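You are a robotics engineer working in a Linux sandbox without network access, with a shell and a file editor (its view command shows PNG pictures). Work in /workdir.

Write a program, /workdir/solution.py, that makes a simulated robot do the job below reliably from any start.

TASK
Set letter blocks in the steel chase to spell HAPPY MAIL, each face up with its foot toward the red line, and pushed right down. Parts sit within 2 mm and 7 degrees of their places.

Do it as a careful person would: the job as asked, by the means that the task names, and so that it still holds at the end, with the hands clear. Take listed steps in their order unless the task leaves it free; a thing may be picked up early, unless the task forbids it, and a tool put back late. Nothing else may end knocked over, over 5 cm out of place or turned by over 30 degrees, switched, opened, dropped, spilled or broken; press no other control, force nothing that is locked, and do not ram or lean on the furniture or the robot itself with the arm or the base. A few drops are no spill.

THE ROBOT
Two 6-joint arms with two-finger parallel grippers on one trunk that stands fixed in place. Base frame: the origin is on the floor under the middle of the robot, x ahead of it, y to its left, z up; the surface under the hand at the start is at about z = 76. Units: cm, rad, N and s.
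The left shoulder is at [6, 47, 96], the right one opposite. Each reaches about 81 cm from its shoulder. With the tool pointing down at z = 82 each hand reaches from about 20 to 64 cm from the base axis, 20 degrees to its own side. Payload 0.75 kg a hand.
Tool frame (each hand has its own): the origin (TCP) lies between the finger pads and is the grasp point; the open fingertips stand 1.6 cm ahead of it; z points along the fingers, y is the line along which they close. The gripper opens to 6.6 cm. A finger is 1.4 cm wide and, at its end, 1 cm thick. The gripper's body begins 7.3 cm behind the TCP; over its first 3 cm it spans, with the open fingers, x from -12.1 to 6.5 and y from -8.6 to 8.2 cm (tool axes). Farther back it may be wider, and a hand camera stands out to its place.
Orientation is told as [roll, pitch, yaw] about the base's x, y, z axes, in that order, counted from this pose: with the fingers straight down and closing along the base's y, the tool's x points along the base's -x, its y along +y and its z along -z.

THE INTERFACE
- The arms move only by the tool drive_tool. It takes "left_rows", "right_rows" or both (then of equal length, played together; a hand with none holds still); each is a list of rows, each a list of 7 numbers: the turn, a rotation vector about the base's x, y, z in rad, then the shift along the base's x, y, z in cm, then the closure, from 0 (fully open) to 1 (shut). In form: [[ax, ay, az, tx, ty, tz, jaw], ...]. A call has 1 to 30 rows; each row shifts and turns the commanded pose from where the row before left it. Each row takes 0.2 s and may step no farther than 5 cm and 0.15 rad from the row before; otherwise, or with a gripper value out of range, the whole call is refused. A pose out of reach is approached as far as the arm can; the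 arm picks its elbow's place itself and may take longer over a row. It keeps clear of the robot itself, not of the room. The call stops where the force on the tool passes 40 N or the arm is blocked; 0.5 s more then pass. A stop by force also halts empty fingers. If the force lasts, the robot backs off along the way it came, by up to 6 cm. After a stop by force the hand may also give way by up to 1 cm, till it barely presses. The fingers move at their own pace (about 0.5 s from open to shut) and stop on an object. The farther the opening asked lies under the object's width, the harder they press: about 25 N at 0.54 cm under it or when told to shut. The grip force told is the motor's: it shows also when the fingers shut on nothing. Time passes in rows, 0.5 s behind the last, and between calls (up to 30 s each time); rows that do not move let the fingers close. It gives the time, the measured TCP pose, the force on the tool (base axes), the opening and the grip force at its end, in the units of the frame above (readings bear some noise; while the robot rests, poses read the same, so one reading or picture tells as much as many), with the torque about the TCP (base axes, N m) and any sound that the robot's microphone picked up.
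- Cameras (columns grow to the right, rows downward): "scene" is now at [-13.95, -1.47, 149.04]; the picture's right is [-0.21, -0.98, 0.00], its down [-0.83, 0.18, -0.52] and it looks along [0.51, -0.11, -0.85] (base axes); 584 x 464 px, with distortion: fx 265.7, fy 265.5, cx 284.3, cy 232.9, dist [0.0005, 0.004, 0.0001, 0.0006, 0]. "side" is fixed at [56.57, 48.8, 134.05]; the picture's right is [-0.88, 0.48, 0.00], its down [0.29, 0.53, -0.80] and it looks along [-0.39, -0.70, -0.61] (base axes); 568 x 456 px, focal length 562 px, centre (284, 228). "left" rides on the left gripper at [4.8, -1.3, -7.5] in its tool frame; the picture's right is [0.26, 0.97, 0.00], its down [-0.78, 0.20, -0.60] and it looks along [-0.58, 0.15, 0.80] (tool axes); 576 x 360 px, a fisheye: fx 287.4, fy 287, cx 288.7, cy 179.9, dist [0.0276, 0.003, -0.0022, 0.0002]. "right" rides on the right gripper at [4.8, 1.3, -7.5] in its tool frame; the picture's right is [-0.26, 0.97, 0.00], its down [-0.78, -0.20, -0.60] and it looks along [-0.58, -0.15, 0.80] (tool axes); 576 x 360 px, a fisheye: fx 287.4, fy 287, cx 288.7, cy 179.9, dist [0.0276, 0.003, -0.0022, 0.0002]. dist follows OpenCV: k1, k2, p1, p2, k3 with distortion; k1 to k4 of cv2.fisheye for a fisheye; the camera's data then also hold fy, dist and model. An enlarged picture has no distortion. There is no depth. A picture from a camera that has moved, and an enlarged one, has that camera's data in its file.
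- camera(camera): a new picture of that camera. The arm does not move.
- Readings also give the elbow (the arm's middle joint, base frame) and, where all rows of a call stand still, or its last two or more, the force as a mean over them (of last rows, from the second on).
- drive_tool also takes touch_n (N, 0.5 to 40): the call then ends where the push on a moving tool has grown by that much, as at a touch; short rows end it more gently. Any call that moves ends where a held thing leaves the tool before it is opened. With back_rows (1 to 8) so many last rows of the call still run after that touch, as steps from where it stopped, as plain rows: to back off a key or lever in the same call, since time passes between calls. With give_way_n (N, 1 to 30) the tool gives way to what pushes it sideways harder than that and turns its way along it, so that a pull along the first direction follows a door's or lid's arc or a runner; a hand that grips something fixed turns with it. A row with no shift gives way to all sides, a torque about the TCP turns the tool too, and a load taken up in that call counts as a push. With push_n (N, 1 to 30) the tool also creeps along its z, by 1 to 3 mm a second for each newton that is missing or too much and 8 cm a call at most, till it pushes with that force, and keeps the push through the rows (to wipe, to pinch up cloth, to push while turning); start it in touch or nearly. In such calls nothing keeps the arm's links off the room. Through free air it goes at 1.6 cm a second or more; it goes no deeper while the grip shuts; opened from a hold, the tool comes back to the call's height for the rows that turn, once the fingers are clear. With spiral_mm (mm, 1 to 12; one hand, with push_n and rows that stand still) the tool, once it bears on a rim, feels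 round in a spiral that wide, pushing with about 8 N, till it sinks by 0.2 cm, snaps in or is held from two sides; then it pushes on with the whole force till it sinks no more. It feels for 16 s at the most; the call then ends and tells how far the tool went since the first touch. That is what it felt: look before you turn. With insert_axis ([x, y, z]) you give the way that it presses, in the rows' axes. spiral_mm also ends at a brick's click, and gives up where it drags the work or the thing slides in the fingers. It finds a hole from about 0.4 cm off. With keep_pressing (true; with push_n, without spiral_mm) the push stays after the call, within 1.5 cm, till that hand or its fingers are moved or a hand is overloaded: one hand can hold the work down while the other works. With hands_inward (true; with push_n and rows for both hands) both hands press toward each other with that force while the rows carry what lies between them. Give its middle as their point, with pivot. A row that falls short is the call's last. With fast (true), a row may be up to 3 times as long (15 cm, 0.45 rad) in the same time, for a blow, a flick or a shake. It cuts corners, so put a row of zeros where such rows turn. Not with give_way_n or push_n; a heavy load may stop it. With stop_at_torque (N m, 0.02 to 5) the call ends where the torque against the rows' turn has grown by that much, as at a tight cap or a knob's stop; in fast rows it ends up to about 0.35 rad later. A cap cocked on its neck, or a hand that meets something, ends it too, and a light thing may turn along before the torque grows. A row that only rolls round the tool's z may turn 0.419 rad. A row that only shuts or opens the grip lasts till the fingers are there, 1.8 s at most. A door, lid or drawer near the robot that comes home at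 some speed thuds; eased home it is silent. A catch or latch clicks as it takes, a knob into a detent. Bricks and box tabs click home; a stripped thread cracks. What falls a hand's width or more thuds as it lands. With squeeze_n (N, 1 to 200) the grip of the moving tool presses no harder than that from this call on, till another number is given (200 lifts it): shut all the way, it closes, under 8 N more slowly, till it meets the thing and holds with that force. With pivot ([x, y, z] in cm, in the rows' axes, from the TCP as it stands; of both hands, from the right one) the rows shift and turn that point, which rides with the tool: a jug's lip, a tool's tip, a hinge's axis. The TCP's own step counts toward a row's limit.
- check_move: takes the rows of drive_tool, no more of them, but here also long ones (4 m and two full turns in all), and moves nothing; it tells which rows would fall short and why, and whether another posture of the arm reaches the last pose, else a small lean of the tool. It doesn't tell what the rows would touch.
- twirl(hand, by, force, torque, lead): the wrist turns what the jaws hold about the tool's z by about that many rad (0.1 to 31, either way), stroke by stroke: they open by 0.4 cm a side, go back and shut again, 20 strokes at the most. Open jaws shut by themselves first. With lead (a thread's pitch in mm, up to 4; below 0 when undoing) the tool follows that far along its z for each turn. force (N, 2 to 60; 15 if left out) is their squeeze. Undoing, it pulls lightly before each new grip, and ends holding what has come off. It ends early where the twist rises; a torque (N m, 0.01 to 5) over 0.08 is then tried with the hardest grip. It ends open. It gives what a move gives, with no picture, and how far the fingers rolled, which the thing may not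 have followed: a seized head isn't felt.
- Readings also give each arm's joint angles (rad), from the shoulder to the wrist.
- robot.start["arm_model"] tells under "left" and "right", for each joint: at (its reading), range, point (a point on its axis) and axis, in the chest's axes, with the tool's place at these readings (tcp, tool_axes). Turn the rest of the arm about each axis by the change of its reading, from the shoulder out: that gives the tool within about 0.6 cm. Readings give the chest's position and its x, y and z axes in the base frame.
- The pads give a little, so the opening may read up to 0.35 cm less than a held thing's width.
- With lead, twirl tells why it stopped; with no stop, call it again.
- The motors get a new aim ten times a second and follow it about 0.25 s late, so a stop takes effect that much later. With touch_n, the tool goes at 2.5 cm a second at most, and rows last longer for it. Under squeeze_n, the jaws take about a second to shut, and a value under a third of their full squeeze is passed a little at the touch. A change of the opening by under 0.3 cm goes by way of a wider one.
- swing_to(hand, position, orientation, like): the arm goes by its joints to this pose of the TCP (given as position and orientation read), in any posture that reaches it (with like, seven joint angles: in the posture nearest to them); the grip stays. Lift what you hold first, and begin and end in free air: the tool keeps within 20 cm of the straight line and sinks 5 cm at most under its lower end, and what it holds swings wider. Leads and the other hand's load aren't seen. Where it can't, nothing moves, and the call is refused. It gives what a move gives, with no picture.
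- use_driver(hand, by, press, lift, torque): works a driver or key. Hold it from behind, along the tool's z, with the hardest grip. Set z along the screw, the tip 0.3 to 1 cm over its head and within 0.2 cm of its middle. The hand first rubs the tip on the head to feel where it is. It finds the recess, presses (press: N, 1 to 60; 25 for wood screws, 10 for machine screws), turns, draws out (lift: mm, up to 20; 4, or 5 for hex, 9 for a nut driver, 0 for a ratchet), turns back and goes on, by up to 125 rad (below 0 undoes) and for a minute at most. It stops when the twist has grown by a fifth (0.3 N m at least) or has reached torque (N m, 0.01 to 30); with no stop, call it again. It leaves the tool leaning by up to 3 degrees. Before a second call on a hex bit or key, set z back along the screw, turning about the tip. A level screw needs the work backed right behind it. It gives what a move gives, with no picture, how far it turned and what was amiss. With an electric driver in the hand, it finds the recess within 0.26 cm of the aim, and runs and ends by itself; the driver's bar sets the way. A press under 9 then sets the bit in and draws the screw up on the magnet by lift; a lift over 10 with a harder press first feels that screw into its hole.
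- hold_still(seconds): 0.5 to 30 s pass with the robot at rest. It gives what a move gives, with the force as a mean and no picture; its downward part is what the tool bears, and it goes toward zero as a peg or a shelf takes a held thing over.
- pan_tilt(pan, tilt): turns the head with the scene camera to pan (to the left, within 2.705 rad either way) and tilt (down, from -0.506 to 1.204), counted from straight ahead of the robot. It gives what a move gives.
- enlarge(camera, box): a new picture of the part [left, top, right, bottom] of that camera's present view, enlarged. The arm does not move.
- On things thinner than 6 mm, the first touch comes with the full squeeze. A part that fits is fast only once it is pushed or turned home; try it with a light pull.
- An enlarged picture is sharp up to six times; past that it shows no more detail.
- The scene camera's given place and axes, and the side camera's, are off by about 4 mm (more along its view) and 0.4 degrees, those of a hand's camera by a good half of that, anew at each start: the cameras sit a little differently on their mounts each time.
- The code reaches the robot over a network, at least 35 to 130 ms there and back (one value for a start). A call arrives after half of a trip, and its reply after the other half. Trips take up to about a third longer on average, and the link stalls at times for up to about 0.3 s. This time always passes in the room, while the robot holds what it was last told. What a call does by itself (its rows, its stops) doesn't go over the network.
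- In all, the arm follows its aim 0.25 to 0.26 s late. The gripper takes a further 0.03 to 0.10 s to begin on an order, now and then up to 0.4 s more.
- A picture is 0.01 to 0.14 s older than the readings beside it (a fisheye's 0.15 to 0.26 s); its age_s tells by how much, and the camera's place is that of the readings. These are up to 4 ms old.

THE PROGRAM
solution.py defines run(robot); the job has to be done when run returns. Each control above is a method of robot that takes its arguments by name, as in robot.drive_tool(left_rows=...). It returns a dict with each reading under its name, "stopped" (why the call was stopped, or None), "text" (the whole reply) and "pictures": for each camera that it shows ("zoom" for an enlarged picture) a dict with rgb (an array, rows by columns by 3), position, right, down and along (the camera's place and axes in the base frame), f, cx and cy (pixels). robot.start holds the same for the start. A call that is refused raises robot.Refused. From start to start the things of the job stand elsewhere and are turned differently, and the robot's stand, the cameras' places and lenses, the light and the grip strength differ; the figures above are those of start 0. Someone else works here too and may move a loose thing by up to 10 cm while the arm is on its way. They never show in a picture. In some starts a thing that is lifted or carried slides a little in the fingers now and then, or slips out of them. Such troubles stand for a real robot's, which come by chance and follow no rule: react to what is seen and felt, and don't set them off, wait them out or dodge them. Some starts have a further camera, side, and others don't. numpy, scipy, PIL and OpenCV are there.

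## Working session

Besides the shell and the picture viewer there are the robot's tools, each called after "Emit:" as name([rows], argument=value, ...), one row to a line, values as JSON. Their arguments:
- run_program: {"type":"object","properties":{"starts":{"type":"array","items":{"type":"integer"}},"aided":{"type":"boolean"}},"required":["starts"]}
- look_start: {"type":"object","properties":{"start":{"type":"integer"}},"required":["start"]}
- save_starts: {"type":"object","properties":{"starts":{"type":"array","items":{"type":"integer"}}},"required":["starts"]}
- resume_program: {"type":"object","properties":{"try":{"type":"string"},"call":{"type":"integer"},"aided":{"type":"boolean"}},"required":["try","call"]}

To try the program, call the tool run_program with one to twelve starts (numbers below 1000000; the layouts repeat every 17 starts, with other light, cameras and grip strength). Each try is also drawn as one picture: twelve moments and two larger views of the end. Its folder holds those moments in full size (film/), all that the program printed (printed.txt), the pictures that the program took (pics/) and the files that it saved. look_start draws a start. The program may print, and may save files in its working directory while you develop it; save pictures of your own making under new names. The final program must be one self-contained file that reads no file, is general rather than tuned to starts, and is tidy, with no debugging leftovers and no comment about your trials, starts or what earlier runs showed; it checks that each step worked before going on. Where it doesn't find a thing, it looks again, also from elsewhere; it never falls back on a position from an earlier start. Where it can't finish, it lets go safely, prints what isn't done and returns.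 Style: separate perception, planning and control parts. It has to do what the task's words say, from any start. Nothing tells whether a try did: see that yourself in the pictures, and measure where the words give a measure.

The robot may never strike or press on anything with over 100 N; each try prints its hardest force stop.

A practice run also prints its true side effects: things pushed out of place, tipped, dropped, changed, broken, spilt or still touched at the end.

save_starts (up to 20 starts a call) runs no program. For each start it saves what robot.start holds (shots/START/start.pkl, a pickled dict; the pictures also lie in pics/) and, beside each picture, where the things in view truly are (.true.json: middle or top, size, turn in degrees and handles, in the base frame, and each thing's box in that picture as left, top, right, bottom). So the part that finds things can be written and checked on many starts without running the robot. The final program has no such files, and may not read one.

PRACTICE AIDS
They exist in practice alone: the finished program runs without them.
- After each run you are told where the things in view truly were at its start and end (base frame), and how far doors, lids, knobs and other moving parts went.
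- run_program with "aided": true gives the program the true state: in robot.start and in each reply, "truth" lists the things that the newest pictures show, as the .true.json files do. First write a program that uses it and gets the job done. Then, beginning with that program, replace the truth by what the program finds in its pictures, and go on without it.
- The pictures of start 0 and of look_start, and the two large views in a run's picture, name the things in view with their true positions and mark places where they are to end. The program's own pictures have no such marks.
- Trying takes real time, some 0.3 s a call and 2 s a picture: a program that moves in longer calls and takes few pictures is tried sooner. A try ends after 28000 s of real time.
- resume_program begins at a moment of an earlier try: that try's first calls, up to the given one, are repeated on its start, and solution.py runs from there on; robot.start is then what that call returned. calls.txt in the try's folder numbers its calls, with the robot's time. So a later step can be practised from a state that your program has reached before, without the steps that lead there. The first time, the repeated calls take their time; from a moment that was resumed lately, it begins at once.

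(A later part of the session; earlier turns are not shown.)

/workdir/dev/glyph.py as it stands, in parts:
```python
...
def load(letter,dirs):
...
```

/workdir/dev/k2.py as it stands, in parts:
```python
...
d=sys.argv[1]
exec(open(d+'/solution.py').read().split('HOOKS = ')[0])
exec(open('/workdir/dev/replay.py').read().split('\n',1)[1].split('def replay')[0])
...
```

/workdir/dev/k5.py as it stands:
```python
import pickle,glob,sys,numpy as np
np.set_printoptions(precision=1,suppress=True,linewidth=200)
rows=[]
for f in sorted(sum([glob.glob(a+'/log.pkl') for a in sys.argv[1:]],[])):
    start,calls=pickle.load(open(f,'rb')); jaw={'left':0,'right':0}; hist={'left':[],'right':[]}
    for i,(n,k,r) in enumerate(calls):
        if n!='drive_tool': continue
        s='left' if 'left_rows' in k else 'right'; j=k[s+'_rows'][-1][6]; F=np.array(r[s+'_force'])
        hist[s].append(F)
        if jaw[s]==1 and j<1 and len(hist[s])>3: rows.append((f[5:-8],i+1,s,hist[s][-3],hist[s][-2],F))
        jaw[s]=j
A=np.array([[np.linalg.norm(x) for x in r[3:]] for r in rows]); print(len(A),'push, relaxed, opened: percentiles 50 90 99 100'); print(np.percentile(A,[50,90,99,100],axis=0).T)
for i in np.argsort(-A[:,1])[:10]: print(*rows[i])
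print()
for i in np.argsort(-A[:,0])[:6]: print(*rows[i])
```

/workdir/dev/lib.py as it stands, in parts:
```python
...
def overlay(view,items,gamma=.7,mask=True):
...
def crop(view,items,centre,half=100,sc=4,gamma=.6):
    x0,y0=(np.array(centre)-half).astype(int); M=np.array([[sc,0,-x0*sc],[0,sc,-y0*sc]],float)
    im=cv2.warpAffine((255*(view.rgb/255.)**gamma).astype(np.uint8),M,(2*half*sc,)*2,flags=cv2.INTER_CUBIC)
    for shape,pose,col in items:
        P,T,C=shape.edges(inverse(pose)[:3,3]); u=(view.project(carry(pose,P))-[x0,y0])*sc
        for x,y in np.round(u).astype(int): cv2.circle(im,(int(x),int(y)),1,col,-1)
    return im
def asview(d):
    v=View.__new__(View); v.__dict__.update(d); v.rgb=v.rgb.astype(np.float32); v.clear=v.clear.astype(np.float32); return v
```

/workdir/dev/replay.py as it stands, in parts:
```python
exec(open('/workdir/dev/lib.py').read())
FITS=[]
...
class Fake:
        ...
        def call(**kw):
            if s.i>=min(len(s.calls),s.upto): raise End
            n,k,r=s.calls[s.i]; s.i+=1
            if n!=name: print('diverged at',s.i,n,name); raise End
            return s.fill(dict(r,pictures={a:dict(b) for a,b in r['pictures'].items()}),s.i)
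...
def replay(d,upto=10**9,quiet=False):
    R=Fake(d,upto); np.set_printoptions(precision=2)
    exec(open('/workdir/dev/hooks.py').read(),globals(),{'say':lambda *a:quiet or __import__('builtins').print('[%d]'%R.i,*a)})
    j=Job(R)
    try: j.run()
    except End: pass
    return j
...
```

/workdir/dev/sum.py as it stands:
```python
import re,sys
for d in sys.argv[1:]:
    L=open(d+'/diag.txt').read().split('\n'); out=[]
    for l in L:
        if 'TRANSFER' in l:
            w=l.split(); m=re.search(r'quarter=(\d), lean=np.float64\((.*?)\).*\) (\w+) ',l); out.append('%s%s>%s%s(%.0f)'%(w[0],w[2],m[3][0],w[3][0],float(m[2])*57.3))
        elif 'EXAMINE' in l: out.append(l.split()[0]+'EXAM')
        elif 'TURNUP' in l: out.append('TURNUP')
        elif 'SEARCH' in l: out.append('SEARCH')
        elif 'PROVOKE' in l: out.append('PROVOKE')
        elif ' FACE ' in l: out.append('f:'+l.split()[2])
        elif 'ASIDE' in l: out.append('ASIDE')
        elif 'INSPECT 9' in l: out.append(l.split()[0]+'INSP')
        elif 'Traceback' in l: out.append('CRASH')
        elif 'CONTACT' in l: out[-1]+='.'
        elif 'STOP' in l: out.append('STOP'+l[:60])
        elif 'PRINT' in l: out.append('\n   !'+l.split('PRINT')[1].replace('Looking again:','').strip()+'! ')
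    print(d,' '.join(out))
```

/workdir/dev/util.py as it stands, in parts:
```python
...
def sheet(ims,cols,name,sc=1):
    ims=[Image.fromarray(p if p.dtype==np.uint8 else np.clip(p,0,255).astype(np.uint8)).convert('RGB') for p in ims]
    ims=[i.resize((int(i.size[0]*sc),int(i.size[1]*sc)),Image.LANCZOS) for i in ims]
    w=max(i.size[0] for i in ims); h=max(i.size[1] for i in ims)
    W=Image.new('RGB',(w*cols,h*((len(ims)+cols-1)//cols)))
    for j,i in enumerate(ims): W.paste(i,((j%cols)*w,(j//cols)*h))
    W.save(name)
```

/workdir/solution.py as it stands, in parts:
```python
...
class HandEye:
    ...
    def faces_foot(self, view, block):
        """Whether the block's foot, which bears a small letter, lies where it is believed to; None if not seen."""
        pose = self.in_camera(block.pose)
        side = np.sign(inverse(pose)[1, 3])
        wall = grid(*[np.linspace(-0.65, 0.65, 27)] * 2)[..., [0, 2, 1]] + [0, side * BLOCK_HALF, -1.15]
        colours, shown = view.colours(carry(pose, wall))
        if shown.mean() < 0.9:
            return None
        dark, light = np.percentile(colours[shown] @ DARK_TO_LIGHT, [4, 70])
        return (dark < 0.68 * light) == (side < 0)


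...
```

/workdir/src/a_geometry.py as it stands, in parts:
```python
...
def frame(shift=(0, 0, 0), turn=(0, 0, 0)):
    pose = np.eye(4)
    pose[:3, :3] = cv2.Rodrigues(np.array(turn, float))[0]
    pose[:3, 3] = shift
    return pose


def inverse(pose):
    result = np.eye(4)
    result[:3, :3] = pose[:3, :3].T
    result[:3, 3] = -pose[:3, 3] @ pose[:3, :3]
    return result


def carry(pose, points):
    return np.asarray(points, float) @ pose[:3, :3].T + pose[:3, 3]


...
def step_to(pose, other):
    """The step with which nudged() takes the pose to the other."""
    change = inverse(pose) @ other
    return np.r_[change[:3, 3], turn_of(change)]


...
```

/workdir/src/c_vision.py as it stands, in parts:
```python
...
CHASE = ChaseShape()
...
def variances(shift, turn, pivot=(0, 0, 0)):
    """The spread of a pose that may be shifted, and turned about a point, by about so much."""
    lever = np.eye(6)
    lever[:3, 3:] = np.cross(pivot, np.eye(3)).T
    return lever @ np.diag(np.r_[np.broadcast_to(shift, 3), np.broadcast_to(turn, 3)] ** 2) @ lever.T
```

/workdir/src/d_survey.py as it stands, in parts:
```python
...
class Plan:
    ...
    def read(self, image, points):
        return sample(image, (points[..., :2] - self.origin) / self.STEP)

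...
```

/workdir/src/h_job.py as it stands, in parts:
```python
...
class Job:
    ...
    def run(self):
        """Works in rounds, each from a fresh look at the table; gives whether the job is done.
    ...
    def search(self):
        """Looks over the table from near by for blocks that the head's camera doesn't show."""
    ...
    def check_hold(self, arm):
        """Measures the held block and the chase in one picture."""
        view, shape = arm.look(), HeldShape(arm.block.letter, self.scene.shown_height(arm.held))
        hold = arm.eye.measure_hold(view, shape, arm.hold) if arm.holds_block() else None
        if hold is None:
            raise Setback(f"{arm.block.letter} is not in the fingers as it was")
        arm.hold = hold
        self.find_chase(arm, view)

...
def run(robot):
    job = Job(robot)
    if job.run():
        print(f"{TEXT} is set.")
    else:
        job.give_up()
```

```bash
cd /workdir && cp -r src keep/src031 && python3 dev/sum.py runs/031_* | cut -c1-420; grep -h BEARINGS runs/031_*/diag.txt | awk '{print $3}' | sort -n | tr '\n' ' '; python3 dev/k5.py runs/031_* | head -8; cat dev/st.py | head -40
```

```text
runs/031_start300 [32]H>0l(14).... [58]A>1l(0).... [89]P>2l(0).... [120]P>3r(-7).... [157]Y>4l(7).... [186]M>6r(0)..... [233]A>7r(0)..... [276]I>8l(7)..... [314]L>9l(14).... [357]INSP 
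   !HAPPY MAIL is set.! 
runs/031_start312 [30]H>0r(7).... [55]A>1l(-7)..... [88]P>Nr(7).... [114]P>2l(0).... [145]P>3r(0)...... [188]Y>4r(0)..... [221]M>6r(0)..... [257]A>7r(0)..... [305]I>Nl(14)... [327]I>8r(0).... [359]L>Nl(0)... [383]L>9r(0)..... [418]INSP 
   !HAPPY MAIL is set.! 
runs/031_start313 [30]H>0r(14)..... [68]A>1l(7).... [100]P>2r(-7).... [131]P>3r(-14).... [161]Y>4r(7).... [192]M>6r(0).... [220]A>7r(0).... [252]I>Nl(14).... [275]I>8r(0)..... [314]L>Nl(0).... [338]L>9r(0).... [370]INSP 
   !HAPPY MAIL is set.! 
runs/031_start314 [32]H>0l(14).... [69]A>1l(0).... [98]P>2l(0).... [130]P>3r(-7)..... [172]Y>4l(0).... [203]M>6r(0).... [237]A>7r(0)....... [304]I>8l(14).... [334]L>9l(14).... [368]INSP 
   !HAPPY MAIL is set.! 
runs/031_start315 [30]H>0r(14).... [59]A>1l(0).... [87]P>2l(7)..... [134]P>3r(0).... [164]Y>4r(-7).... [190]M>6r(0) 
   !NEWCOMER [('L', array([ 39.09, -23.22,  79.43]))]!  
   !DISTURBED M!  [195]M>6r(0).... [222]A>7r(0).... [256]I>Nl(7).... [279]I>8r(0).... [306]L>9r(0) 
   !L is not where it was!  [318]L>Nl(0).... [340]L>9r(0)...... [389]INSP 
   !HAPPY MAIL is set.! 
runs/031_start316 [30]H>0r(14)...... [74]A>1l(0).... [107]P>2l(14)..... [156]P>3r(0).... [187]Y>4r(7).... [218]M>6r(0).... [248]A>7r(0).... [287]I>Nl(14).... [312]I>8r(0).... [336]L>Nl(0).... [364]L>9r(0).... [393]INSP 
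   !HAPPY MAIL is set.! 
runs/031_start317 [32]H>0l(14).... [63]A>1l(0).... [88]P>2l(0).... [117]P>3r(-7).... [147]Y>4l(7)..... [188]M>6r(0).... [217]A>7r(0).... [253]I>8l(7).... [283]L>9l(14).... [315]INSP 
   !HAPPY MAIL is set.! 
runs/031_start318 [30]H>0r(22).... [62]A>1l(0).... [91]P>2l(7)..... [137]P>3r(0).... [168]Y>4r(-7).... [196]M>6r(0).... [228]A>7r(-7).... [261]I>Nl(7).... [290]I>8r(0)..... [327]L>Nl(0)... [356]L>9r(0)..... [395]INSP 
   !HAPPY MAIL is set.! 
runs/031_start319 [30]H>0r(0) 
   !H is not where it was!  [57]H>0r(0).... [84]A>1l(0)..... [125]P>2r(0).... [155]P>3r(0).... [184]Y>4r(0).... [212]M>6r(0).... [241]A>7r(0).... [276]I>8r(-22)..... [314]L>Nl(0)... [341]L>9r(0).... [372]INSP 
   !HAPPY MAIL is set.! 
runs/031_start320 [30]H>0r(7).... [57]A>1l(0)..... [100]P>2r(0).... [128]P>3r(-14).... [159]Y>4r(0).... [184]M>6r(0)...... [235]A>7r(0).... [268]I>8r(-22).... [297]L>Nl(0)... [324]L>9r(0)..... [363]INSP 
   !HAPPY MAIL is set.! 
runs/031_start321 [30]H>0r(0).... [58]A>1l(7).... [87]P>2r(0).... [114]P>3r(0).... [139]Y>4r(0)..... [172]M>6r(0).... [204]A>7r(0).... [236]I>8r(14)..... [278]L>Nl(0)... [303]L>9r(0).... [334]INSP 
   !HAPPY MAIL is set.! 
runs/031_start322 [30]H>0r(7).... [57]A>1l(7).... [94]P>2r(0).... [125]P>3r(0)..... [164]Y>4r(0)..... [206]M>6r(0).... [239]A>7r(0).... [272]I>8r(-22)..... [318]L>9r(-14).... [351]INSP 
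   !HAPPY MAIL is set.! 
1.72 1.75 1.76 1.76 1.79 1.80 1.81 1.82 1.82 1.83 1.84 1.84 1.84 1.85 1.86 1.86 1.87 1.88 1.89 1.89 1.89 1.90 1.90 1.90 1.91 122 push, relaxed, opened: percentiles 50 90 99 100
[[14.2 20.5 24.7 26.3]
 [ 4.5 10.6 18.  21.2]
 [ 3.9  8.5 14.8 16. ]]
031_start317 313 left [-7.3 18.9  3.6] [  9.3 -19.    0.4] [ 1.  -4.2 -1.6]
031_start300 312 left [-9.8 21.7  5.3] [  8.1 -16.4   3.3] [  6.8 -14.5   0.8]
031_start314 366 left [-10.1  19.7   5.3] [  5.9 -14.3   2.3] [  6.  -13.3   0.4]
031_start312 143 left [-9.1 18.5  5.9] [  6.1 -13.5   2.3] [ 0.6 -1.9 -1.2]
import re,glob,collections,sys
S=collections.defaultdict(list)
for d in sys.argv[1:]:
    f=d+'/diag.txt'
    for part in re.split(r'TRANSFER ',open(f).read())[1:]:
        h=part.split('\n')[0]; m=re.search(r'\) (\d) ',h)
        if not m or 'PROVOKE' in part or 'is in the' in part: continue
        D=[float(x) for x in re.findall(r'HELD.*depth (\S+)',part)]
        if len(D)>=4: S[h[0]].append((len(D),round(max(D)-min(D),2),f[5:-9]))
for k,v in S.items(): print(k,len(v),sorted(collections.Counter((n-1)//3 for n,*_ in v).items()),sorted(v,key=lambda x:-x[0])[:2])
```

```bash
cd /workdir && cat > dev/k6.py <<'E'
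import re,sys,numpy as np,collections
np.set_printoptions(precision=2,suppress=True,linewidth=200)
S=collections.defaultdict(list)
num=lambda s:np.array(s.split(),float)
for d in sys.argv[1:]:
    L=open(d+'/diag.txt').read().split('\n'); cal=0; first=False
    for i,l in enumerate(L):
        tag=d[5:]+l.split(' ')[0]
        m=re.search(r'fit (\w+) match (\S+) sup (\S+) d \[(.*?)\] sd \[(.*?)\]',l)
        if m:
            nxt=L[i+1]; kind=m[1] if m[1] in('Finge','Chase') else 'held' if 'hold change' in nxt else 'block' if 'block moved' in nxt else 'other'
            if kind=='Chase' and L[i+1].split(' ')[0]==l.split(' ')[0] and ('fit Chase' in nxt or 'BEARINGS' in nxt): continue
            S[kind+' score'].append((float(m[2])+float(m[3]),tag))
            if kind in('Chase','block'): S[kind+' -shift mm'].append((-np.abs(num(m[4])[:3]).max(),tag))
        m=re.search(r'SEAT \d \w \[(.*?)\]',l)
        if m: v=num(m[1]); S['seat -z'].append((-v[2],tag)); S['seat -xy'].append((-np.hypot(*v[:2]),tag)); S['seat -turn'].append((-np.linalg.norm(v[3:]),tag))
        if 'TRANSFER' in l: first=True
        m=re.search(r'hold change \[(.*?)\]',l)
        if m:
            v=num(m[1]); S[('first' if first else 'later')+' hold -shift'].append((-np.abs(v[:3]).max(),tag)); S[('first' if first else 'later')+' hold -turn'].append((-np.abs(v[3:]).max(),tag)); first=False
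        m=re.search(r'RATIO (\S+)',l)
        if m: r=float(m[1]); S['marked -ratio' if r<.68 else 'plain ratio'].append((-r if r<.68 else r,tag))
for k,v in sorted(S.items()):
    v.sort(); print('%-18s n %4d med %6.2f 1%% %6.2f worst'%(k,len(v),np.median([x[0] for x in v]),np.percentile([x[0] for x in v],1)),' '.join('%.2f@%s'%x for x in v[:3]))
E
python3 dev/k6.py runs/031_*; grep -n -A3 "^\[30\] TRANSFER" runs/031_start319/diag.txt | cut -c1-200; grep -n "TRANSFER H" runs/031_start319/diag.txt | cut -c1-200; grep -n "camera\|enlarge" runs/031_start315/calls.txt | awk '$1+0>188 && $1+0<197'; cat dev/pics.py
```

```text
Chase -shift mm    n  754 med  -0.37 1%  -2.43 worst -4.30@031_start315[333] -4.30@031_start318[282] -3.12@031_start322[79]
Chase score        n  754 med   1.63 1%   1.17 worst 1.10@031_start315[362] 1.11@031_start316[70] 1.12@031_start318[378]
Finge score        n   25 med   1.94 1%   1.88 worst 1.87@031_start317[19] 1.93@031_start320[8] 1.93@031_start322[19]
block -shift mm    n  487 med  -0.55 1%  -3.31 worst -7.40@031_start318[297] -5.93@031_start315[347] -4.63@031_start319[91]
block score        n  487 med   1.96 1%   1.78 worst 1.69@031_start316[82] 1.71@031_start316[85] 1.73@031_start316[344]
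first hold -shift  n  122 med  -0.55 1%  -2.79 worst -3.12@031_start312[237] -2.85@031_start319[333] -2.58@031_start320[202]
first hold -turn   n  122 med  -0.44 1%  -2.49 worst -2.90@031_start312[105] -2.67@031_start313[117] -1.83@031_start312[237]
held score         n  571 med   1.76 1%   1.58 worst 1.47@031_start322[226] 1.56@031_start314[350] 1.56@031_start322[233]
later hold -shift  n  449 med  -0.06 1%  -0.77 worst -2.47@031_start321[160] -1.48@031_start312[107] -1.18@031_start321[267]
later hold -turn   n  449 med  -0.18 1%  -1.76 worst -3.31@031_start312[107] -2.50@031_start321[160] -2.48@031_start321[265]
other score        n   22 med   0.59 1%   0.35 worst 0.33@031_start319[37] 0.44@031_start319[37] 0.44@031_start319[37]
seat -turn         n  216 med  -0.42 1%  -0.97 worst -1.14@031_start316[156] -1.01@031_start315[402] -0.98@031_start314[172]
seat -xy           n  216 med  -0.46 1%  -0.98 worst -2.21@031_start314[399] -1.12@031_start312[298] -1.02@031_start322[351]
seat -z            n  216 med   0.26 1%  -0.51 worst -0.62@031_start313[314] -0.58@031_start316[187] -0.53@031_start317[88]
50:[30] TRANSFER H right Grip(quarter=0, lean=np.float64(0.0), depth=1.05, opening=3.0) 0 0.0 [42.69 -7.35 78.73]
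51-[31]     go r [42.67 -7.7  83.23] off mm [-1.15 -0.73 -0.47] deg [-0.1   0.19  0.09] 
52-[32]     go r [42.67 -7.7  82.52] off mm [-0.95 -0.82 -0.8 ] deg [ 0.07  0.01 -0.02] 
53-[33]   opening 6.6 6.59
50:[30] TRANSFER H right Grip(quarter=0, lean=np.float64(0.0), depth=1.05, opening=3.0) 0 0.0 [42.69 -7.35 78.73]
98:[57] TRANSFER H right Grip(quarter=0, lean=np.float64(0.0), depth=1.05, opening=3.0) 0 0.1 [40.9  -9.8  78.73]
190:190 298.4 s enlarge
195:195 305.8 s enlarge
# python3 dev/pics.py run cols scale call... -> sheet of the pictures taken in those calls
exec(open('/workdir/dev/replay.py').read().split('def replay')[0])
R=Fake(sys.argv[1]); ims=[]
for i,(n,k,r) in enumerate(R.calls):
    fs=[R.files.pop(0) for _ in r['pictures']]
    if fs and any(str(i+1)==a or ('-' in a and int(a.split('-')[0])<=i+1<=int(a.split('-')[1])) for a in sys.argv[4:]):
        im=(255*(np.array(Image.open(fs[0]).convert('RGB'))/255)**.7).astype(np.uint8); cv2.putText(im,str(i+1),(5,25),0,.8,(255,0,0),2); ims.append(im)
sheet(ims,int(sys.argv[2]),sc=float(sys.argv[3]))
```

```bash
cd /workdir && python3 - <<'E'
exec(open('/workdir/dev/replay.py').read().split('def replay')[0])
ims=[]
for d,cs in (('runs/031_start319',[6,34,37,43]),('runs/031_start315',[190,195,310,311])):
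    R=Fake(d)
    for i,(n,k,r) in enumerate(R.calls):
        fs=[R.files.pop(0) for _ in r['pictures']]
        if fs and i+1 in cs:
            im=(255*(np.array(Image.open(fs[0]).convert('RGB').resize((480,480)))/255)**.7).astype(np.uint8); cv2.putText(im,d[-3:]+':'+str(i+1),(5,25),0,.8,(255,0,0),2); ims.append(im)
sheet(ims,4,sc=.75)
E
grep -n "enlarge" runs/031_start319/calls.txt | head -12 | tr '\n' ' '; grep "^\[3[0-9][0-9]\]" runs/031_start315/diag.txt | grep -m3 "fit L" | cut -c1-150;  grep "^\[29[0-7]\]\|^\[28[0-3]\]" runs/031_start318/diag.txt | cut -c1-170
```

```text
5:5 5.0 s enlarge 6:6 5.2 s enlarge 7:7 5.3 s enlarge 16:16 28.8 s enlarge 27:27 50.8 s enlarge 30:30 56.6 s enlarge 34:34 64.3 s enlarge 37:37 68.4 s enlarge 43:43 78.7 s enlarge 44:44 78.8 s enlarge 45:45 78.9 s enlarge 54:54 100.0 s enlarge [311]    fit L match 0.47 sup 0.02 d [ 0.23 -5.72 -0.05 -1.02 -0.01 -1.59] sd [1.97 1.86 1.3  1.2  1.21 2.33]
[311]    fit L match 0.48 sup 0.08 d [  1.3    4.18  -2.44 -11.4   -1.88 -22.23] sd [ 5.79  5.79  5.   14.32 14.32 14.32]
[311]    fit L match 0.48 sup 0.08 d [-0.95  0.4  -1.39 -2.84 -2.39  1.87] sd [ 5.79  5.79  5.   14.32 14.32 14.32]
[280]     go l [32.3  -0.34 83.53] off mm [-1.12  1.05  0.21] deg [-0.11 -0.04  0.08] 
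[281]     go l [32.3  -0.34 82.22] off mm [ 0.19 -2.46  1.42] deg [-0.62 -0.25 -0.11] 
[282]    fit I match 0.93 sup 0.93 d [-0.05 -0.17  0.56 -0.39 -0.55  0.08] sd [2.09 0.62 2.   1.43 5.73 1.43]
[282]   hold change [-0.05 -0.17  0.56 -0.39 -0.55  0.08]
[282]    fit Chase match 0.79 sup 0.67 d [ 4.3  -0.05  0.44  1.16  0.22 -0.  ] sd [1.2  1.23 1.35 1.5  0.61 0.41]
[282]   HELD I foot mm [ -0.99 -23.85  22.22] tilt 1.0 depth 1.18
[283]     go l [32.31 -0.32 80.92] off mm [-0.45  0.2  -0.01] deg [-0.14 -0.09  0.05] 
[283]   settled [-0.45  0.2   0.49]
[290]     go l [32.38 -0.6  82.52] off mm [ 0.19 -0.38  0.58] deg [-0.01 -0.12  0.13] 
[290] TRANSFER I right Grip(quarter=2, lean=np.float64(0.0), depth=1.05, opening=3.0) 8 0.0 [32.81 -0.33 79.76]
[295]     go r [32.46 -0.33 83.55] off mm [-0.62 -0.15 -0.62] deg [-0.23 -0.17  0.08] 
[296]   opening 6.6 6.61
[297]    fit I match 0.96 sup 1.00 d [ 0.73 -7.4   0.21 -0.54  0.12 -0.03] sd [1.87 1.87 1.23 1.21 1.22 2.33]
[297]   block moved [ 0.5  -4.77  0.01  0.    0.   -0.  ]
```

View /workdir/pics/a.png

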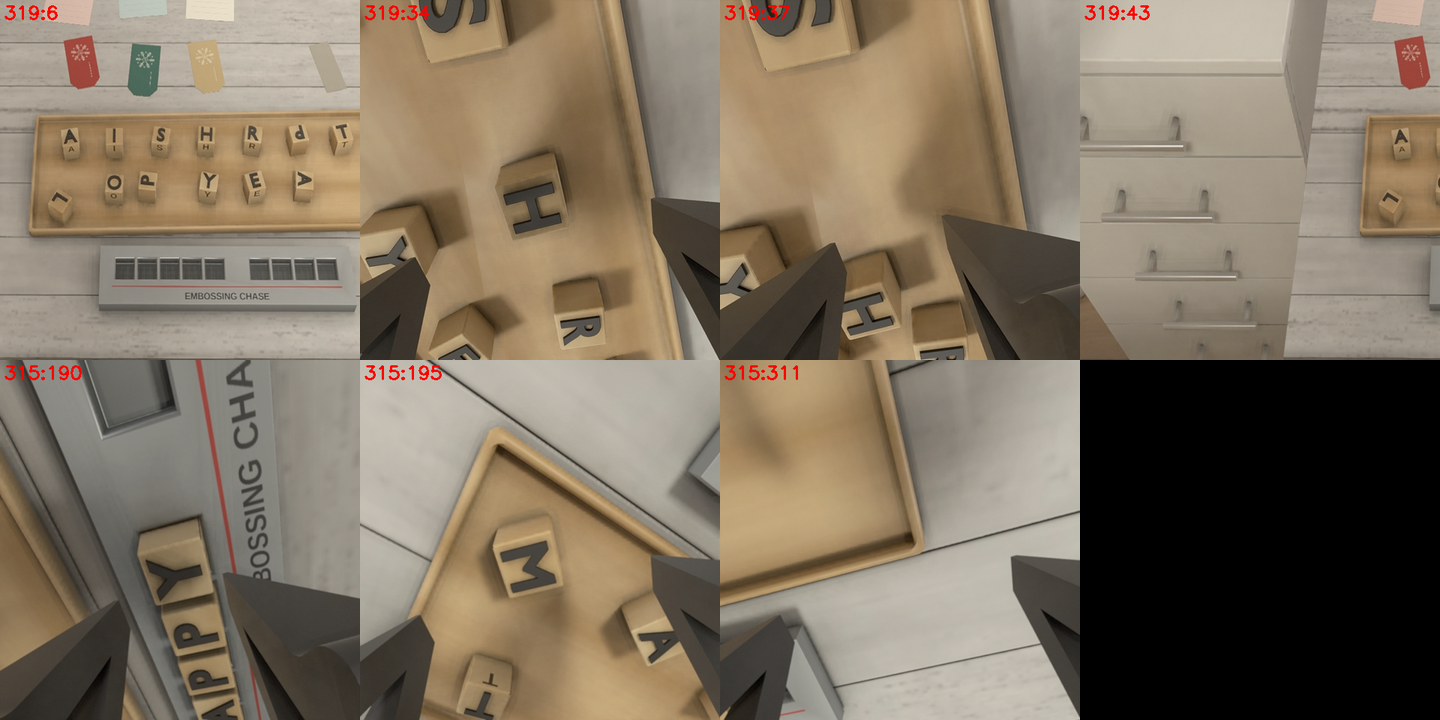

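```bash
cd /workdir && cat > dev/k7.py <<'E'
# python3 dev/k7.py run call... -> overlays of the fits at these calls (pickled), replayed with the current src
exec(open('/workdir/dev/replay.py').read().split("if __name__")[0])
d=sys.argv[1]; cs=[int(a) for a in sys.argv[2:]]; R=Fake(d,max(cs)); j=Job(R); out=[]; f0=fit
def fit(view,shape,prior,spread,*a):
    r=f0(view,shape,prior,spread,*a)
    if R.i in cs: out.append((R.i,type(shape).__name__,overlay(view,[(shape,r.pose)])))
    return r
try: j.run()
except End: pass
pickle.dump(out,open('/tmp/ov_%s.pkl'%d[-3:],'wb')); print([o[:2] for o in out])
E
export OMP_NUM_THREADS=1 OPENBLAS_NUM_THREADS=1; grep "^\[33[0-9]\]\|^\[34[0-7]\]" runs/031_start315/diag.txt | grep -v " go " | cut -c1-150; grep "^\[28[3-9]\]" runs/031_start318/diag.txt | grep -v " go " | cut -c1-150; (python3 dev/k7.py runs/031_start318 282 284 285 297 2>&1 | tail -2 & python3 dev/k7.py runs/031_start315 333 335 336 347 2>&1 | tail -2; wait); python3 - <<'E'
exec(open('/workdir/dev/lib.py').read())
ims=[]
for k in ('318','315'):
    for i,n,im in pickle.load(open('/tmp/ov_%s.pkl'%k,'rb')):
        if n!='HeldShape': cv2.putText(im,k+':'+str(i),(5,25),0,.8,(255,0,0),2); ims.append(im)
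sheet(ims,3,sc=.85)
E
```

```text
[333]    fit L match 0.94 sup 0.95 d [-0.87 -0.24  0.8   0.21 -0.51  0.31] sd [2.09 0.62 2.   1.43 5.73 1.43]
[333]   hold change [-0.87 -0.24  0.8   0.21 -0.51  0.31]
[333]    fit Chase match 0.76 sup 0.69 d [ 4.3  -0.91  1.11  0.64  0.35  0.18] sd [1.42 1.47 1.31 1.49 0.6  0.39]
[333]   HELD L foot mm [ -3.91 -24.65  18.76] tilt 0.3 depth 1.19
[334]   settled [ 0.32 -0.38  0.66]
[335]    fit L match 0.92 sup 0.96 d [-0.02 -0.02 -0.03  0.09 -0.08 -0.03] sd [2.09 0.62 2.   1.43 5.73 1.43]
[335]   hold change [-0.02 -0.02 -0.03  0.09 -0.08 -0.03]
[335]    fit Chase match 0.50 sup 0.66 d [0.4  0.27 0.74 0.36 0.41 0.05] sd [0.46 0.46 0.86 1.49 0.55 0.21]
[335]   HELD L foot mm [  0.12 -24.23   7.08] tilt 0.3 depth 1.18
[335]   settled [ 0.01 -0.12  2.06]
[339]   opening 3.0 2.98
[340] TRANSFER L right Grip(quarter=2, lean=np.float64(0.0), depth=1.05, opening=3.0) 9 0.0 [31.77 -0.65 79.76]
[346]   opening 6.6 6.58
[347]    fit L match 0.95 sup 0.98 d [ 0.57 -5.93  0.72 -0.16  0.12  0.  ] sd [2.12 2.11 1.23 1.2  1.21 2.33]
[347]   block moved [ 0.31 -2.99  0.02  0.    0.    0.01]
[283]   settled [-0.45  0.2   0.49]
[284]    fit I match 0.92 sup 0.92 d [-0.02  0.01 -0.03  0.07 -0.22 -0.07] sd [2.09 0.62 2.   1.43 5.73 1.43]
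[284]   hold change [-0.02  0.01 -0.03  0.07 -0.22 -0.07]
[284]    fit Chase match 0.50 sup 0.66 d [ 0.05  0.1  -0.12  0.78  0.45  0.02] sd [0.51 0.52 0.95 1.49 0.56 0.22]
[284]   HELD I foot mm [  0.1  -24.82   7.59] tilt 0.4 depth 1.18
[285]   settled [-0.15 -0.69  1.16]
[289]   opening 3.0 3.0
[(282, 'HeldShape'), (282, 'ChaseShape'), (284, 'HeldShape'), (284, 'ChaseShape'), (297, 'LetterShape')]
Looking again: L is not where it was
[(333, 'HeldShape'), (333, 'ChaseShape'), (335, 'HeldShape'), (335, 'ChaseShape'), (347, 'LetterShape')]
```

View /workdir/pics/a.png

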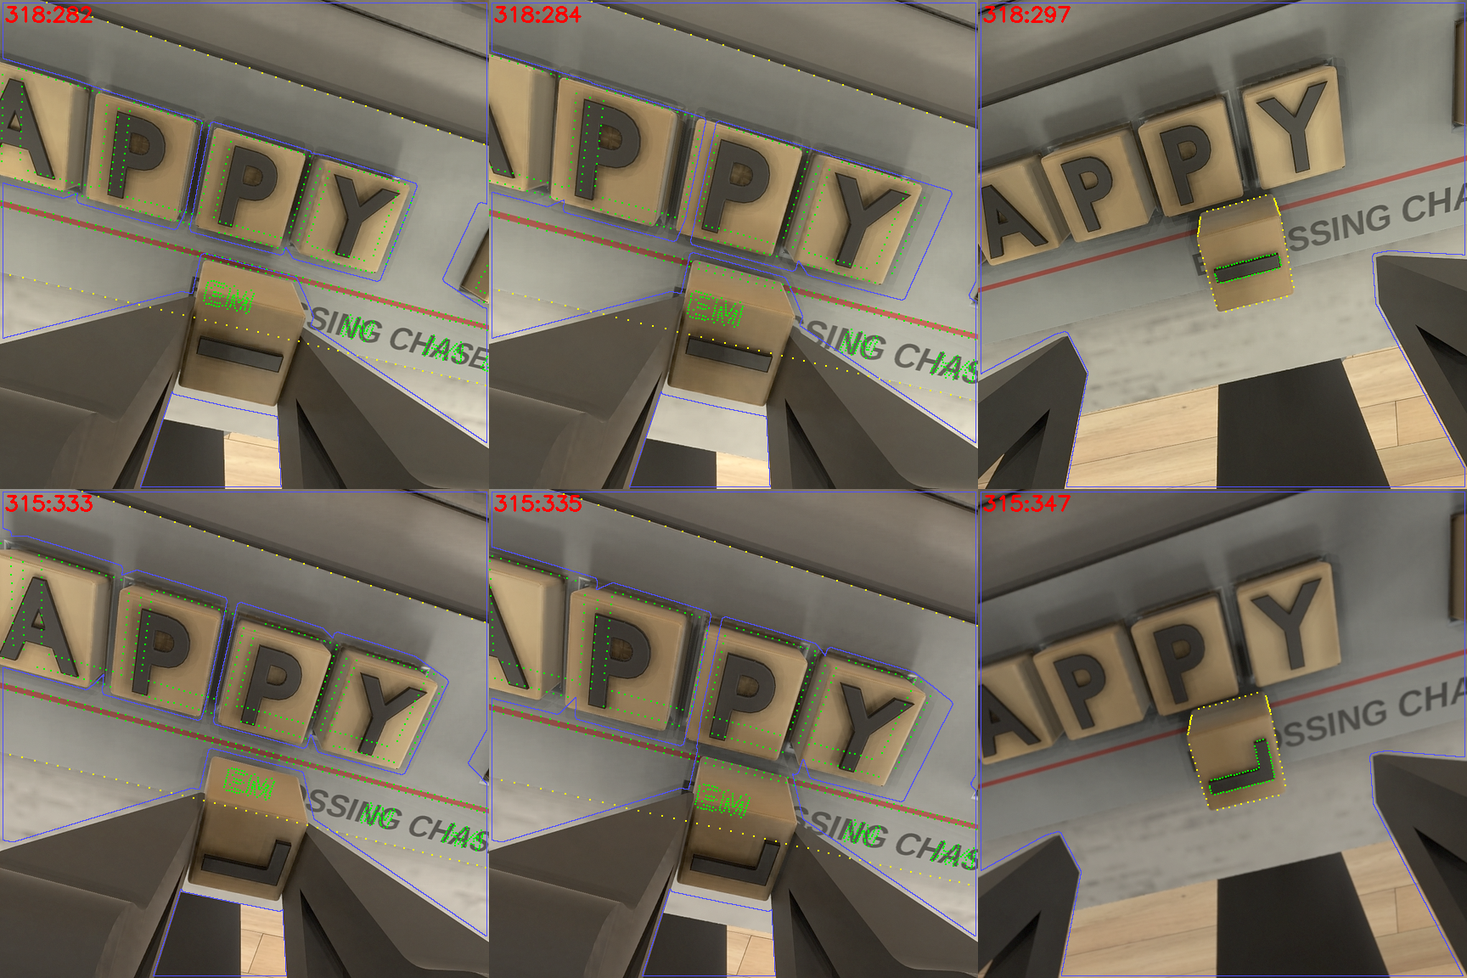

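```bash
cd /workdir && cat > dev/k8.py <<'E'
# collects the narrow chase sightings and the foot ratios of a logged run, with the run's own code
import sys,pickle,glob,os,io,contextlib
import numpy as np
from PIL import Image
d=sys.argv[1]
exec(open(d+'/solution.py').read().split('HOOKS = ')[0].replace("        return (dark < 0.68 * light)","        RATIOS.append(dark/light)\n        return (dark < 0.68 * light)"))
exec(open('/workdir/dev/replay.py').read().split('\n',1)[1].split('def replay')[0])
R=Fake(d); j=Job(R); out=[]; RATIOS=[]; r0=recognise
def recognise(view,shape,prior,spread):
    r=r0(view,shape,prior,spread)
    if type(shape).__name__=='ChaseShape' and sys._getframe(1).f_code.co_name=='sight':
        v=dict(view.__dict__); v['rgb']=cv2.imencode('.png',view.rgb.astype(np.uint8))[1]; v['clear']=cv2.imencode('.png',view.clear.astype(np.uint8))[1]
        out.append(dict(tag='%s[%d]'%(d[-3:],R.i),view=v,prior=prior,spread=spread,pose=r and r.pose,score=r and r.score,placed=sorted(j.scene.placed),held=any(a.block for a in j.arms.values())))
    return r
try:
    with contextlib.redirect_stdout(io.StringIO()): j.run()
except End: pass
pickle.dump(out,open(d+'/chase.pkl','wb')); print(d,len(out),R.i,len(R.calls),np.round(RATIOS,2))
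E
export OMP_NUM_THREADS=1 OPENBLAS_NUM_THREADS=1; time (ls -d runs/031_* | xargs -P2 -n1 timeout 400 python3 dev/k8.py 2>&1 | cut -c1-150 | tail -20)
```

```text
runs/031_start300 60 420 420 [0.35 0.94]
runs/031_start312 78 481 481 [0.95 0.34]
runs/031_start313 61 433 433 [0.37 0.42]
runs/031_start314 63 431 431 [0.34 0.9 ]
runs/031_start315 64 452 452 [0.38 0.32]
runs/031_start316 64 456 456 [0.29 0.39]
runs/031_start317 54 378 378 [0.35 0.94]
runs/031_start318 64 458 458 [0.33 0.32]
runs/031_start319 62 435 435 [0.3  0.84 0.48]
runs/031_start320 65 426 426 [0.88 0.4 ]
runs/031_start321 59 397 397 [0.92 0.94]
runs/031_start322 60 414 414 [0.3  0.47]
real	7m31.753s
user	13m34.323s
sys	1m5.390s
```

```bash
cd /workdir && cat > dev/k9.py <<'E'
exec(open('/workdir/dev/lib.py').read())
def load(c):
    v=dict(c['view']); v['rgb']=cv2.imdecode(v['rgb'],1); v['clear']=cv2.imdecode(v['clear'],0); return asview(v)
def spot(c):
    # the point of the chase's top under the picture's middle
    P=inverse(c['prior']); v=c['view']; ray=P[:3,:3]@np.r_[(np.array([288,288])-v['centre'])/v['focal'],1]; return P[:3,3]-ray*P[2,3]/ray[2]
def gap(c,a,b):
    p=spot(c); return carry(inverse(a)@b,p)-p
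if __name__=='__main__':
    part=int(sys.argv[2]); files=sorted(glob.glob('/workdir/runs/*/chase.pkl'))[part::2]
    if sys.argv[1]=='ref':
        for f in files:
            C=pickle.load(open(f,'rb'))
            for c in C:
                if 'ref' in c or c['view']['fisheye'] is not None or c['pose'] is None: continue
                v=load(c); wide=c['spread']+variances((.2,0,0),0)
                S=[fit(v,CHASE,c['pose'],wide,c['pose']@frame(x*X),.08) for x in (0,-.6,-.45,-.3,-.15,.15,.3,.45,.6)]
                b=max(S,key=lambda s:s.likeness); c['ref']=b.pose; g=gap(c,b.pose,c['pose'])
                if abs(g[0])>.08: print(c['tag'],c['placed'],c['held'],'x %.1f'%spot(c)[0],'off',g,'like %.3f %.3f'%(S[0].likeness,b.likeness),'prior off',gap(c,b.pose,c['prior']),flush=True)
            pickle.dump(C,open(f,'wb'))
    else:
        rng=np.random.default_rng(part); res=[]
        for f in files:
            for c in pickle.load(open(f,'rb')):
                if 'ref' not in c: continue
                v=load(c); prior=c['prior']@frame(rng.normal()*float(sys.argv[3])*X); spread=c['spread']+variances((float(sys.argv[3])*.7,0,0),0)
                r=recognise(v,CHASE,prior,spread); g=gap(c,c['ref'],r.pose) if r else np.full(3,np.nan); res.append((*g,r.score if r else 0))
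                if not abs(g[0])<.1 or abs(g[1])>.1: print(c['tag'],len(c['placed']),c['held'],'x %.1f'%spot(c)[0],'off',g,'prior off',gap(c,c['ref'],prior)[:2],r and '%.2f'%r.score,flush=True)
        res=np.array(res); print(len(res),'bad',(~(np.abs(res[:,:2]).max(1)<.1)).sum(),'median abs',np.nanmedian(np.abs(res[:,:3]),0),'scores',np.percentile(res[:,3],[0,1,10,50]))
E
export OMP_NUM_THREADS=1 OPENBLAS_NUM_THREADS=1; time (for p in 0 1; do timeout 570 python3 dev/k9.py ref $p > /tmp/k9_$p.txt 2>&1 & done; wait); tail -n 30 /tmp/k9_?.txt | cut -c1-200
```

```text
==> /tmp/k9_0.txt <==
300[48] [] True x -9.7 off [-0.103  0.002 -0.078] like 0.304 0.320 prior off [-0.111 -0.003 -0.161]
300[52] [] True x -9.6 off [-0.187 -0.008 -0.09 ] like 0.330 0.374 prior off [-0.208  0.009 -0.106]
300[54] [] True x -9.6 off [-0.188 -0.003 -0.053] like 0.339 0.363 prior off [-0.197  0.004 -0.096]
315[270] [0, 1, 2, 3, 4, 6, 7] True x -3.9 off [ 0.253  0.001 -0.   ] like 0.504 0.744 prior off [-0.016  0.068 -0.097]
315[333] [0, 1, 2, 3, 4, 6, 7, 8] True x -3.9 off [ 0.412  0.    -0.001] like 0.503 0.735 prior off [-0.02   0.103 -0.129]
315[335] [0, 1, 2, 3, 4, 6, 7, 8] True x -4.0 off [ 0.41  -0.    -0.001] like 0.468 0.709 prior off [ 0.371 -0.024 -0.101]

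==> /tmp/k9_1.txt <==
314[398] [0, 1, 2, 3, 4, 6, 7, 8, 9] False x -1.8 off [ 0.259  0.001 -0.005] like 0.434 0.709 prior off [-0.017 -0.004  0.015]
318[282] [0, 1, 2, 3, 4, 6, 7] True x -3.4 off [ 0.413  0.001 -0.001] like 0.518 0.767 prior off [-0.017  0.005 -0.044]
318[284] [0, 1, 2, 3, 4, 6, 7] True x -3.8 off [ 0.42  -0.    -0.003] like 0.493 0.765 prior off [ 0.415 -0.009 -0.013]
318[345] [0, 1, 2, 3, 4, 6, 7, 8] True x -3.9 off [ 0.257  0.002 -0.005] like 0.554 0.663 prior off [ 0.086 -0.039  0.087]
322[345] [0, 1, 2, 3, 4, 6, 7, 8] True x 12.3 off [0.084 0.003 0.097] like 0.519 0.547 prior off [0.066 0.007 0.076]
322[347] [0, 1, 2, 3, 4, 6, 7, 8] True x 12.6 off [0.087 0.007 0.084] like 0.473 0.492 prior off [ 0.065 -0.022  0.069]
real	1m36.507s
user	3m4.025s
sys	0m0.388s
```

```bash
cd /workdir && grep "^\[4[5-9]\]\|^\[5[0-8]\]" runs/031_start300/diag.txt | cut -c1-140; python3 - <<'E'
exec(open('/workdir/dev/k9.py').read().split("if __name__")[0])
C={c['tag']:c for c in pickle.load(open('runs/031_start300/chase.pkl','rb'))}
ims=[]
for t in ('300[52]',):
    c=C[t]; v=load(c)
    for k in ('pose','ref'): ims.append(crop(v,[(CHASE,c[k],(0,255,0))],(330,190),half=180,sc=2))
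    print(step_to(c['ref'],c['pose']))
sheet(ims,2)
E
```

```text
[45]     go l [29.85 13.78 82.17] off mm [-0.28 -0.14  1.37] deg [ 0.12 -0.11 -0.12] 
[46]    fit H match 0.92 sup 0.92 d [ 0.4  -0.2   0.32  0.23 -0.41  0.  ] sd [2.09 0.62 2.   1.43 5.73 1.43]
[46]   hold change [ 0.4  -0.2   0.32  0.23 -0.41  0.  ]
[46]    fit Chase match 0.89 sup 0.74 d [-1.07 -1.67 -0.98 -0.69 -0.21  0.2 ] sd [1.75 2.04 2.35 1.52 0.64 0.48]
[46]   HELD H foot mm [ 1.65  1.6  23.14] tilt 0.5 depth 1.13
[47]     go l [29.87 13.82 80.89] off mm [-0.49  0.18  1.28] deg [-0.37 -0.49 -0.04] 
[47]   settled [-0.49  0.18  1.78]
[48]    fit H match 0.94 sup 0.92 d [ 0.01 -0.    0.05  0.02  0.03  0.01] sd [2.09 0.62 2.   1.43 5.73 1.43]
[48]   hold change [ 0.01 -0.    0.05  0.02  0.03  0.01]
[48]    fit Chase match 0.84 sup 0.59 d [ 0.09  0.01  0.95 -0.7  -0.01 -0.01] sd [0.51 0.68 1.34 1.51 0.57 0.22]
[48]   HELD H foot mm [-0.12 -0.36  8.16] tilt 0.6 depth 1.14
[49]     go l [29.87 13.82 80.74] off mm [-0.75  0.11  0.47] deg [-0.08  0.24 -0.18] 
[50]     go l [29.87 13.82 80.74] off mm [ 0.04 -0.42  0.84] deg [-0.24 -0.1   0.03] 
[50]   settled [ 0.04 -0.42  1.94]
[51]     go l [29.87 13.82 79.58] off mm [ 0.15 -0.49  2.12] deg [-0.14 -0.17  0.01] CONTACT
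[52]    fit H match 0.95 sup 0.94 d [ 0.01  0.    0.08  0.28 -0.31 -0.07] sd [2.09 0.62 2.   1.43 5.73 1.43]
[52]   hold change [ 0.01  0.    0.08  0.28 -0.31 -0.07]
[52]    fit Chase match 0.81 sup 0.61 d [ 0.18 -0.43 -0.56  0.24  0.4  -0.15] sd [0.45 0.61 1.26 1.5  0.55 0.21]
[52]   HELD H foot mm [ 0.5   0.42 -3.48] tilt 0.7 depth 1.15
[53]     go l [29.89 13.8  78.83] off mm [-0.16 -0.23  4.3 ] deg [-0.18 -0.25 -0.04] CONTACT
[54]    fit H match 0.96 sup 0.94 d [ 0.   -0.01  0.02  0.13  0.01 -0.03] sd [2.09 0.62 2.   1.43 5.73 1.43]
[54]   hold change [ 0.   -0.01  0.02  0.13  0.01 -0.03]
[54]    fit Chase match 0.81 sup 0.58 d [ 0.09 -0.08  0.45  0.74 -0.1   0.01] sd [0.33 0.49 1.2  1.49 0.53 0.18]
[54]   HELD H foot mm [ 0.48  0.26 -8.87] tilt 0.3 depth 1.15
[55]     go l [29.88 13.78 79.24] off mm [0.02 0.13 0.4 ] deg [ 0.12 -0.01  0.  ] CONTACT
[56]   opening 3.0 3.01
[57]     go l [29.88 13.76 81.79] off mm [ 0.09  0.62 -1.59] deg [ 0.22  0.14 -0.01] 
[58]    fit H match 0.99 sup 0.99 d [-0.14  0.43  0.04  0.52 -0.58 -0.03] sd [1.15 1.16 3.12 3.11 3.1  2.88]
[58]   block moved [-0.1   0.32  0.04  0.44 -0.49 -0.03]
[58]   SEAT 0 l [-0.1   0.32  0.04  0.44 -0.49 -0.03]
[58] TRANSFER A left Grip(quarter=2, lean=np.float64(0.0), depth=1.05, opening=3.0) 1 0.0 [44.16 17.88 78.73]
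[-0.189 -0.023 -0.114 -0.023  0.005 -0.001]
```

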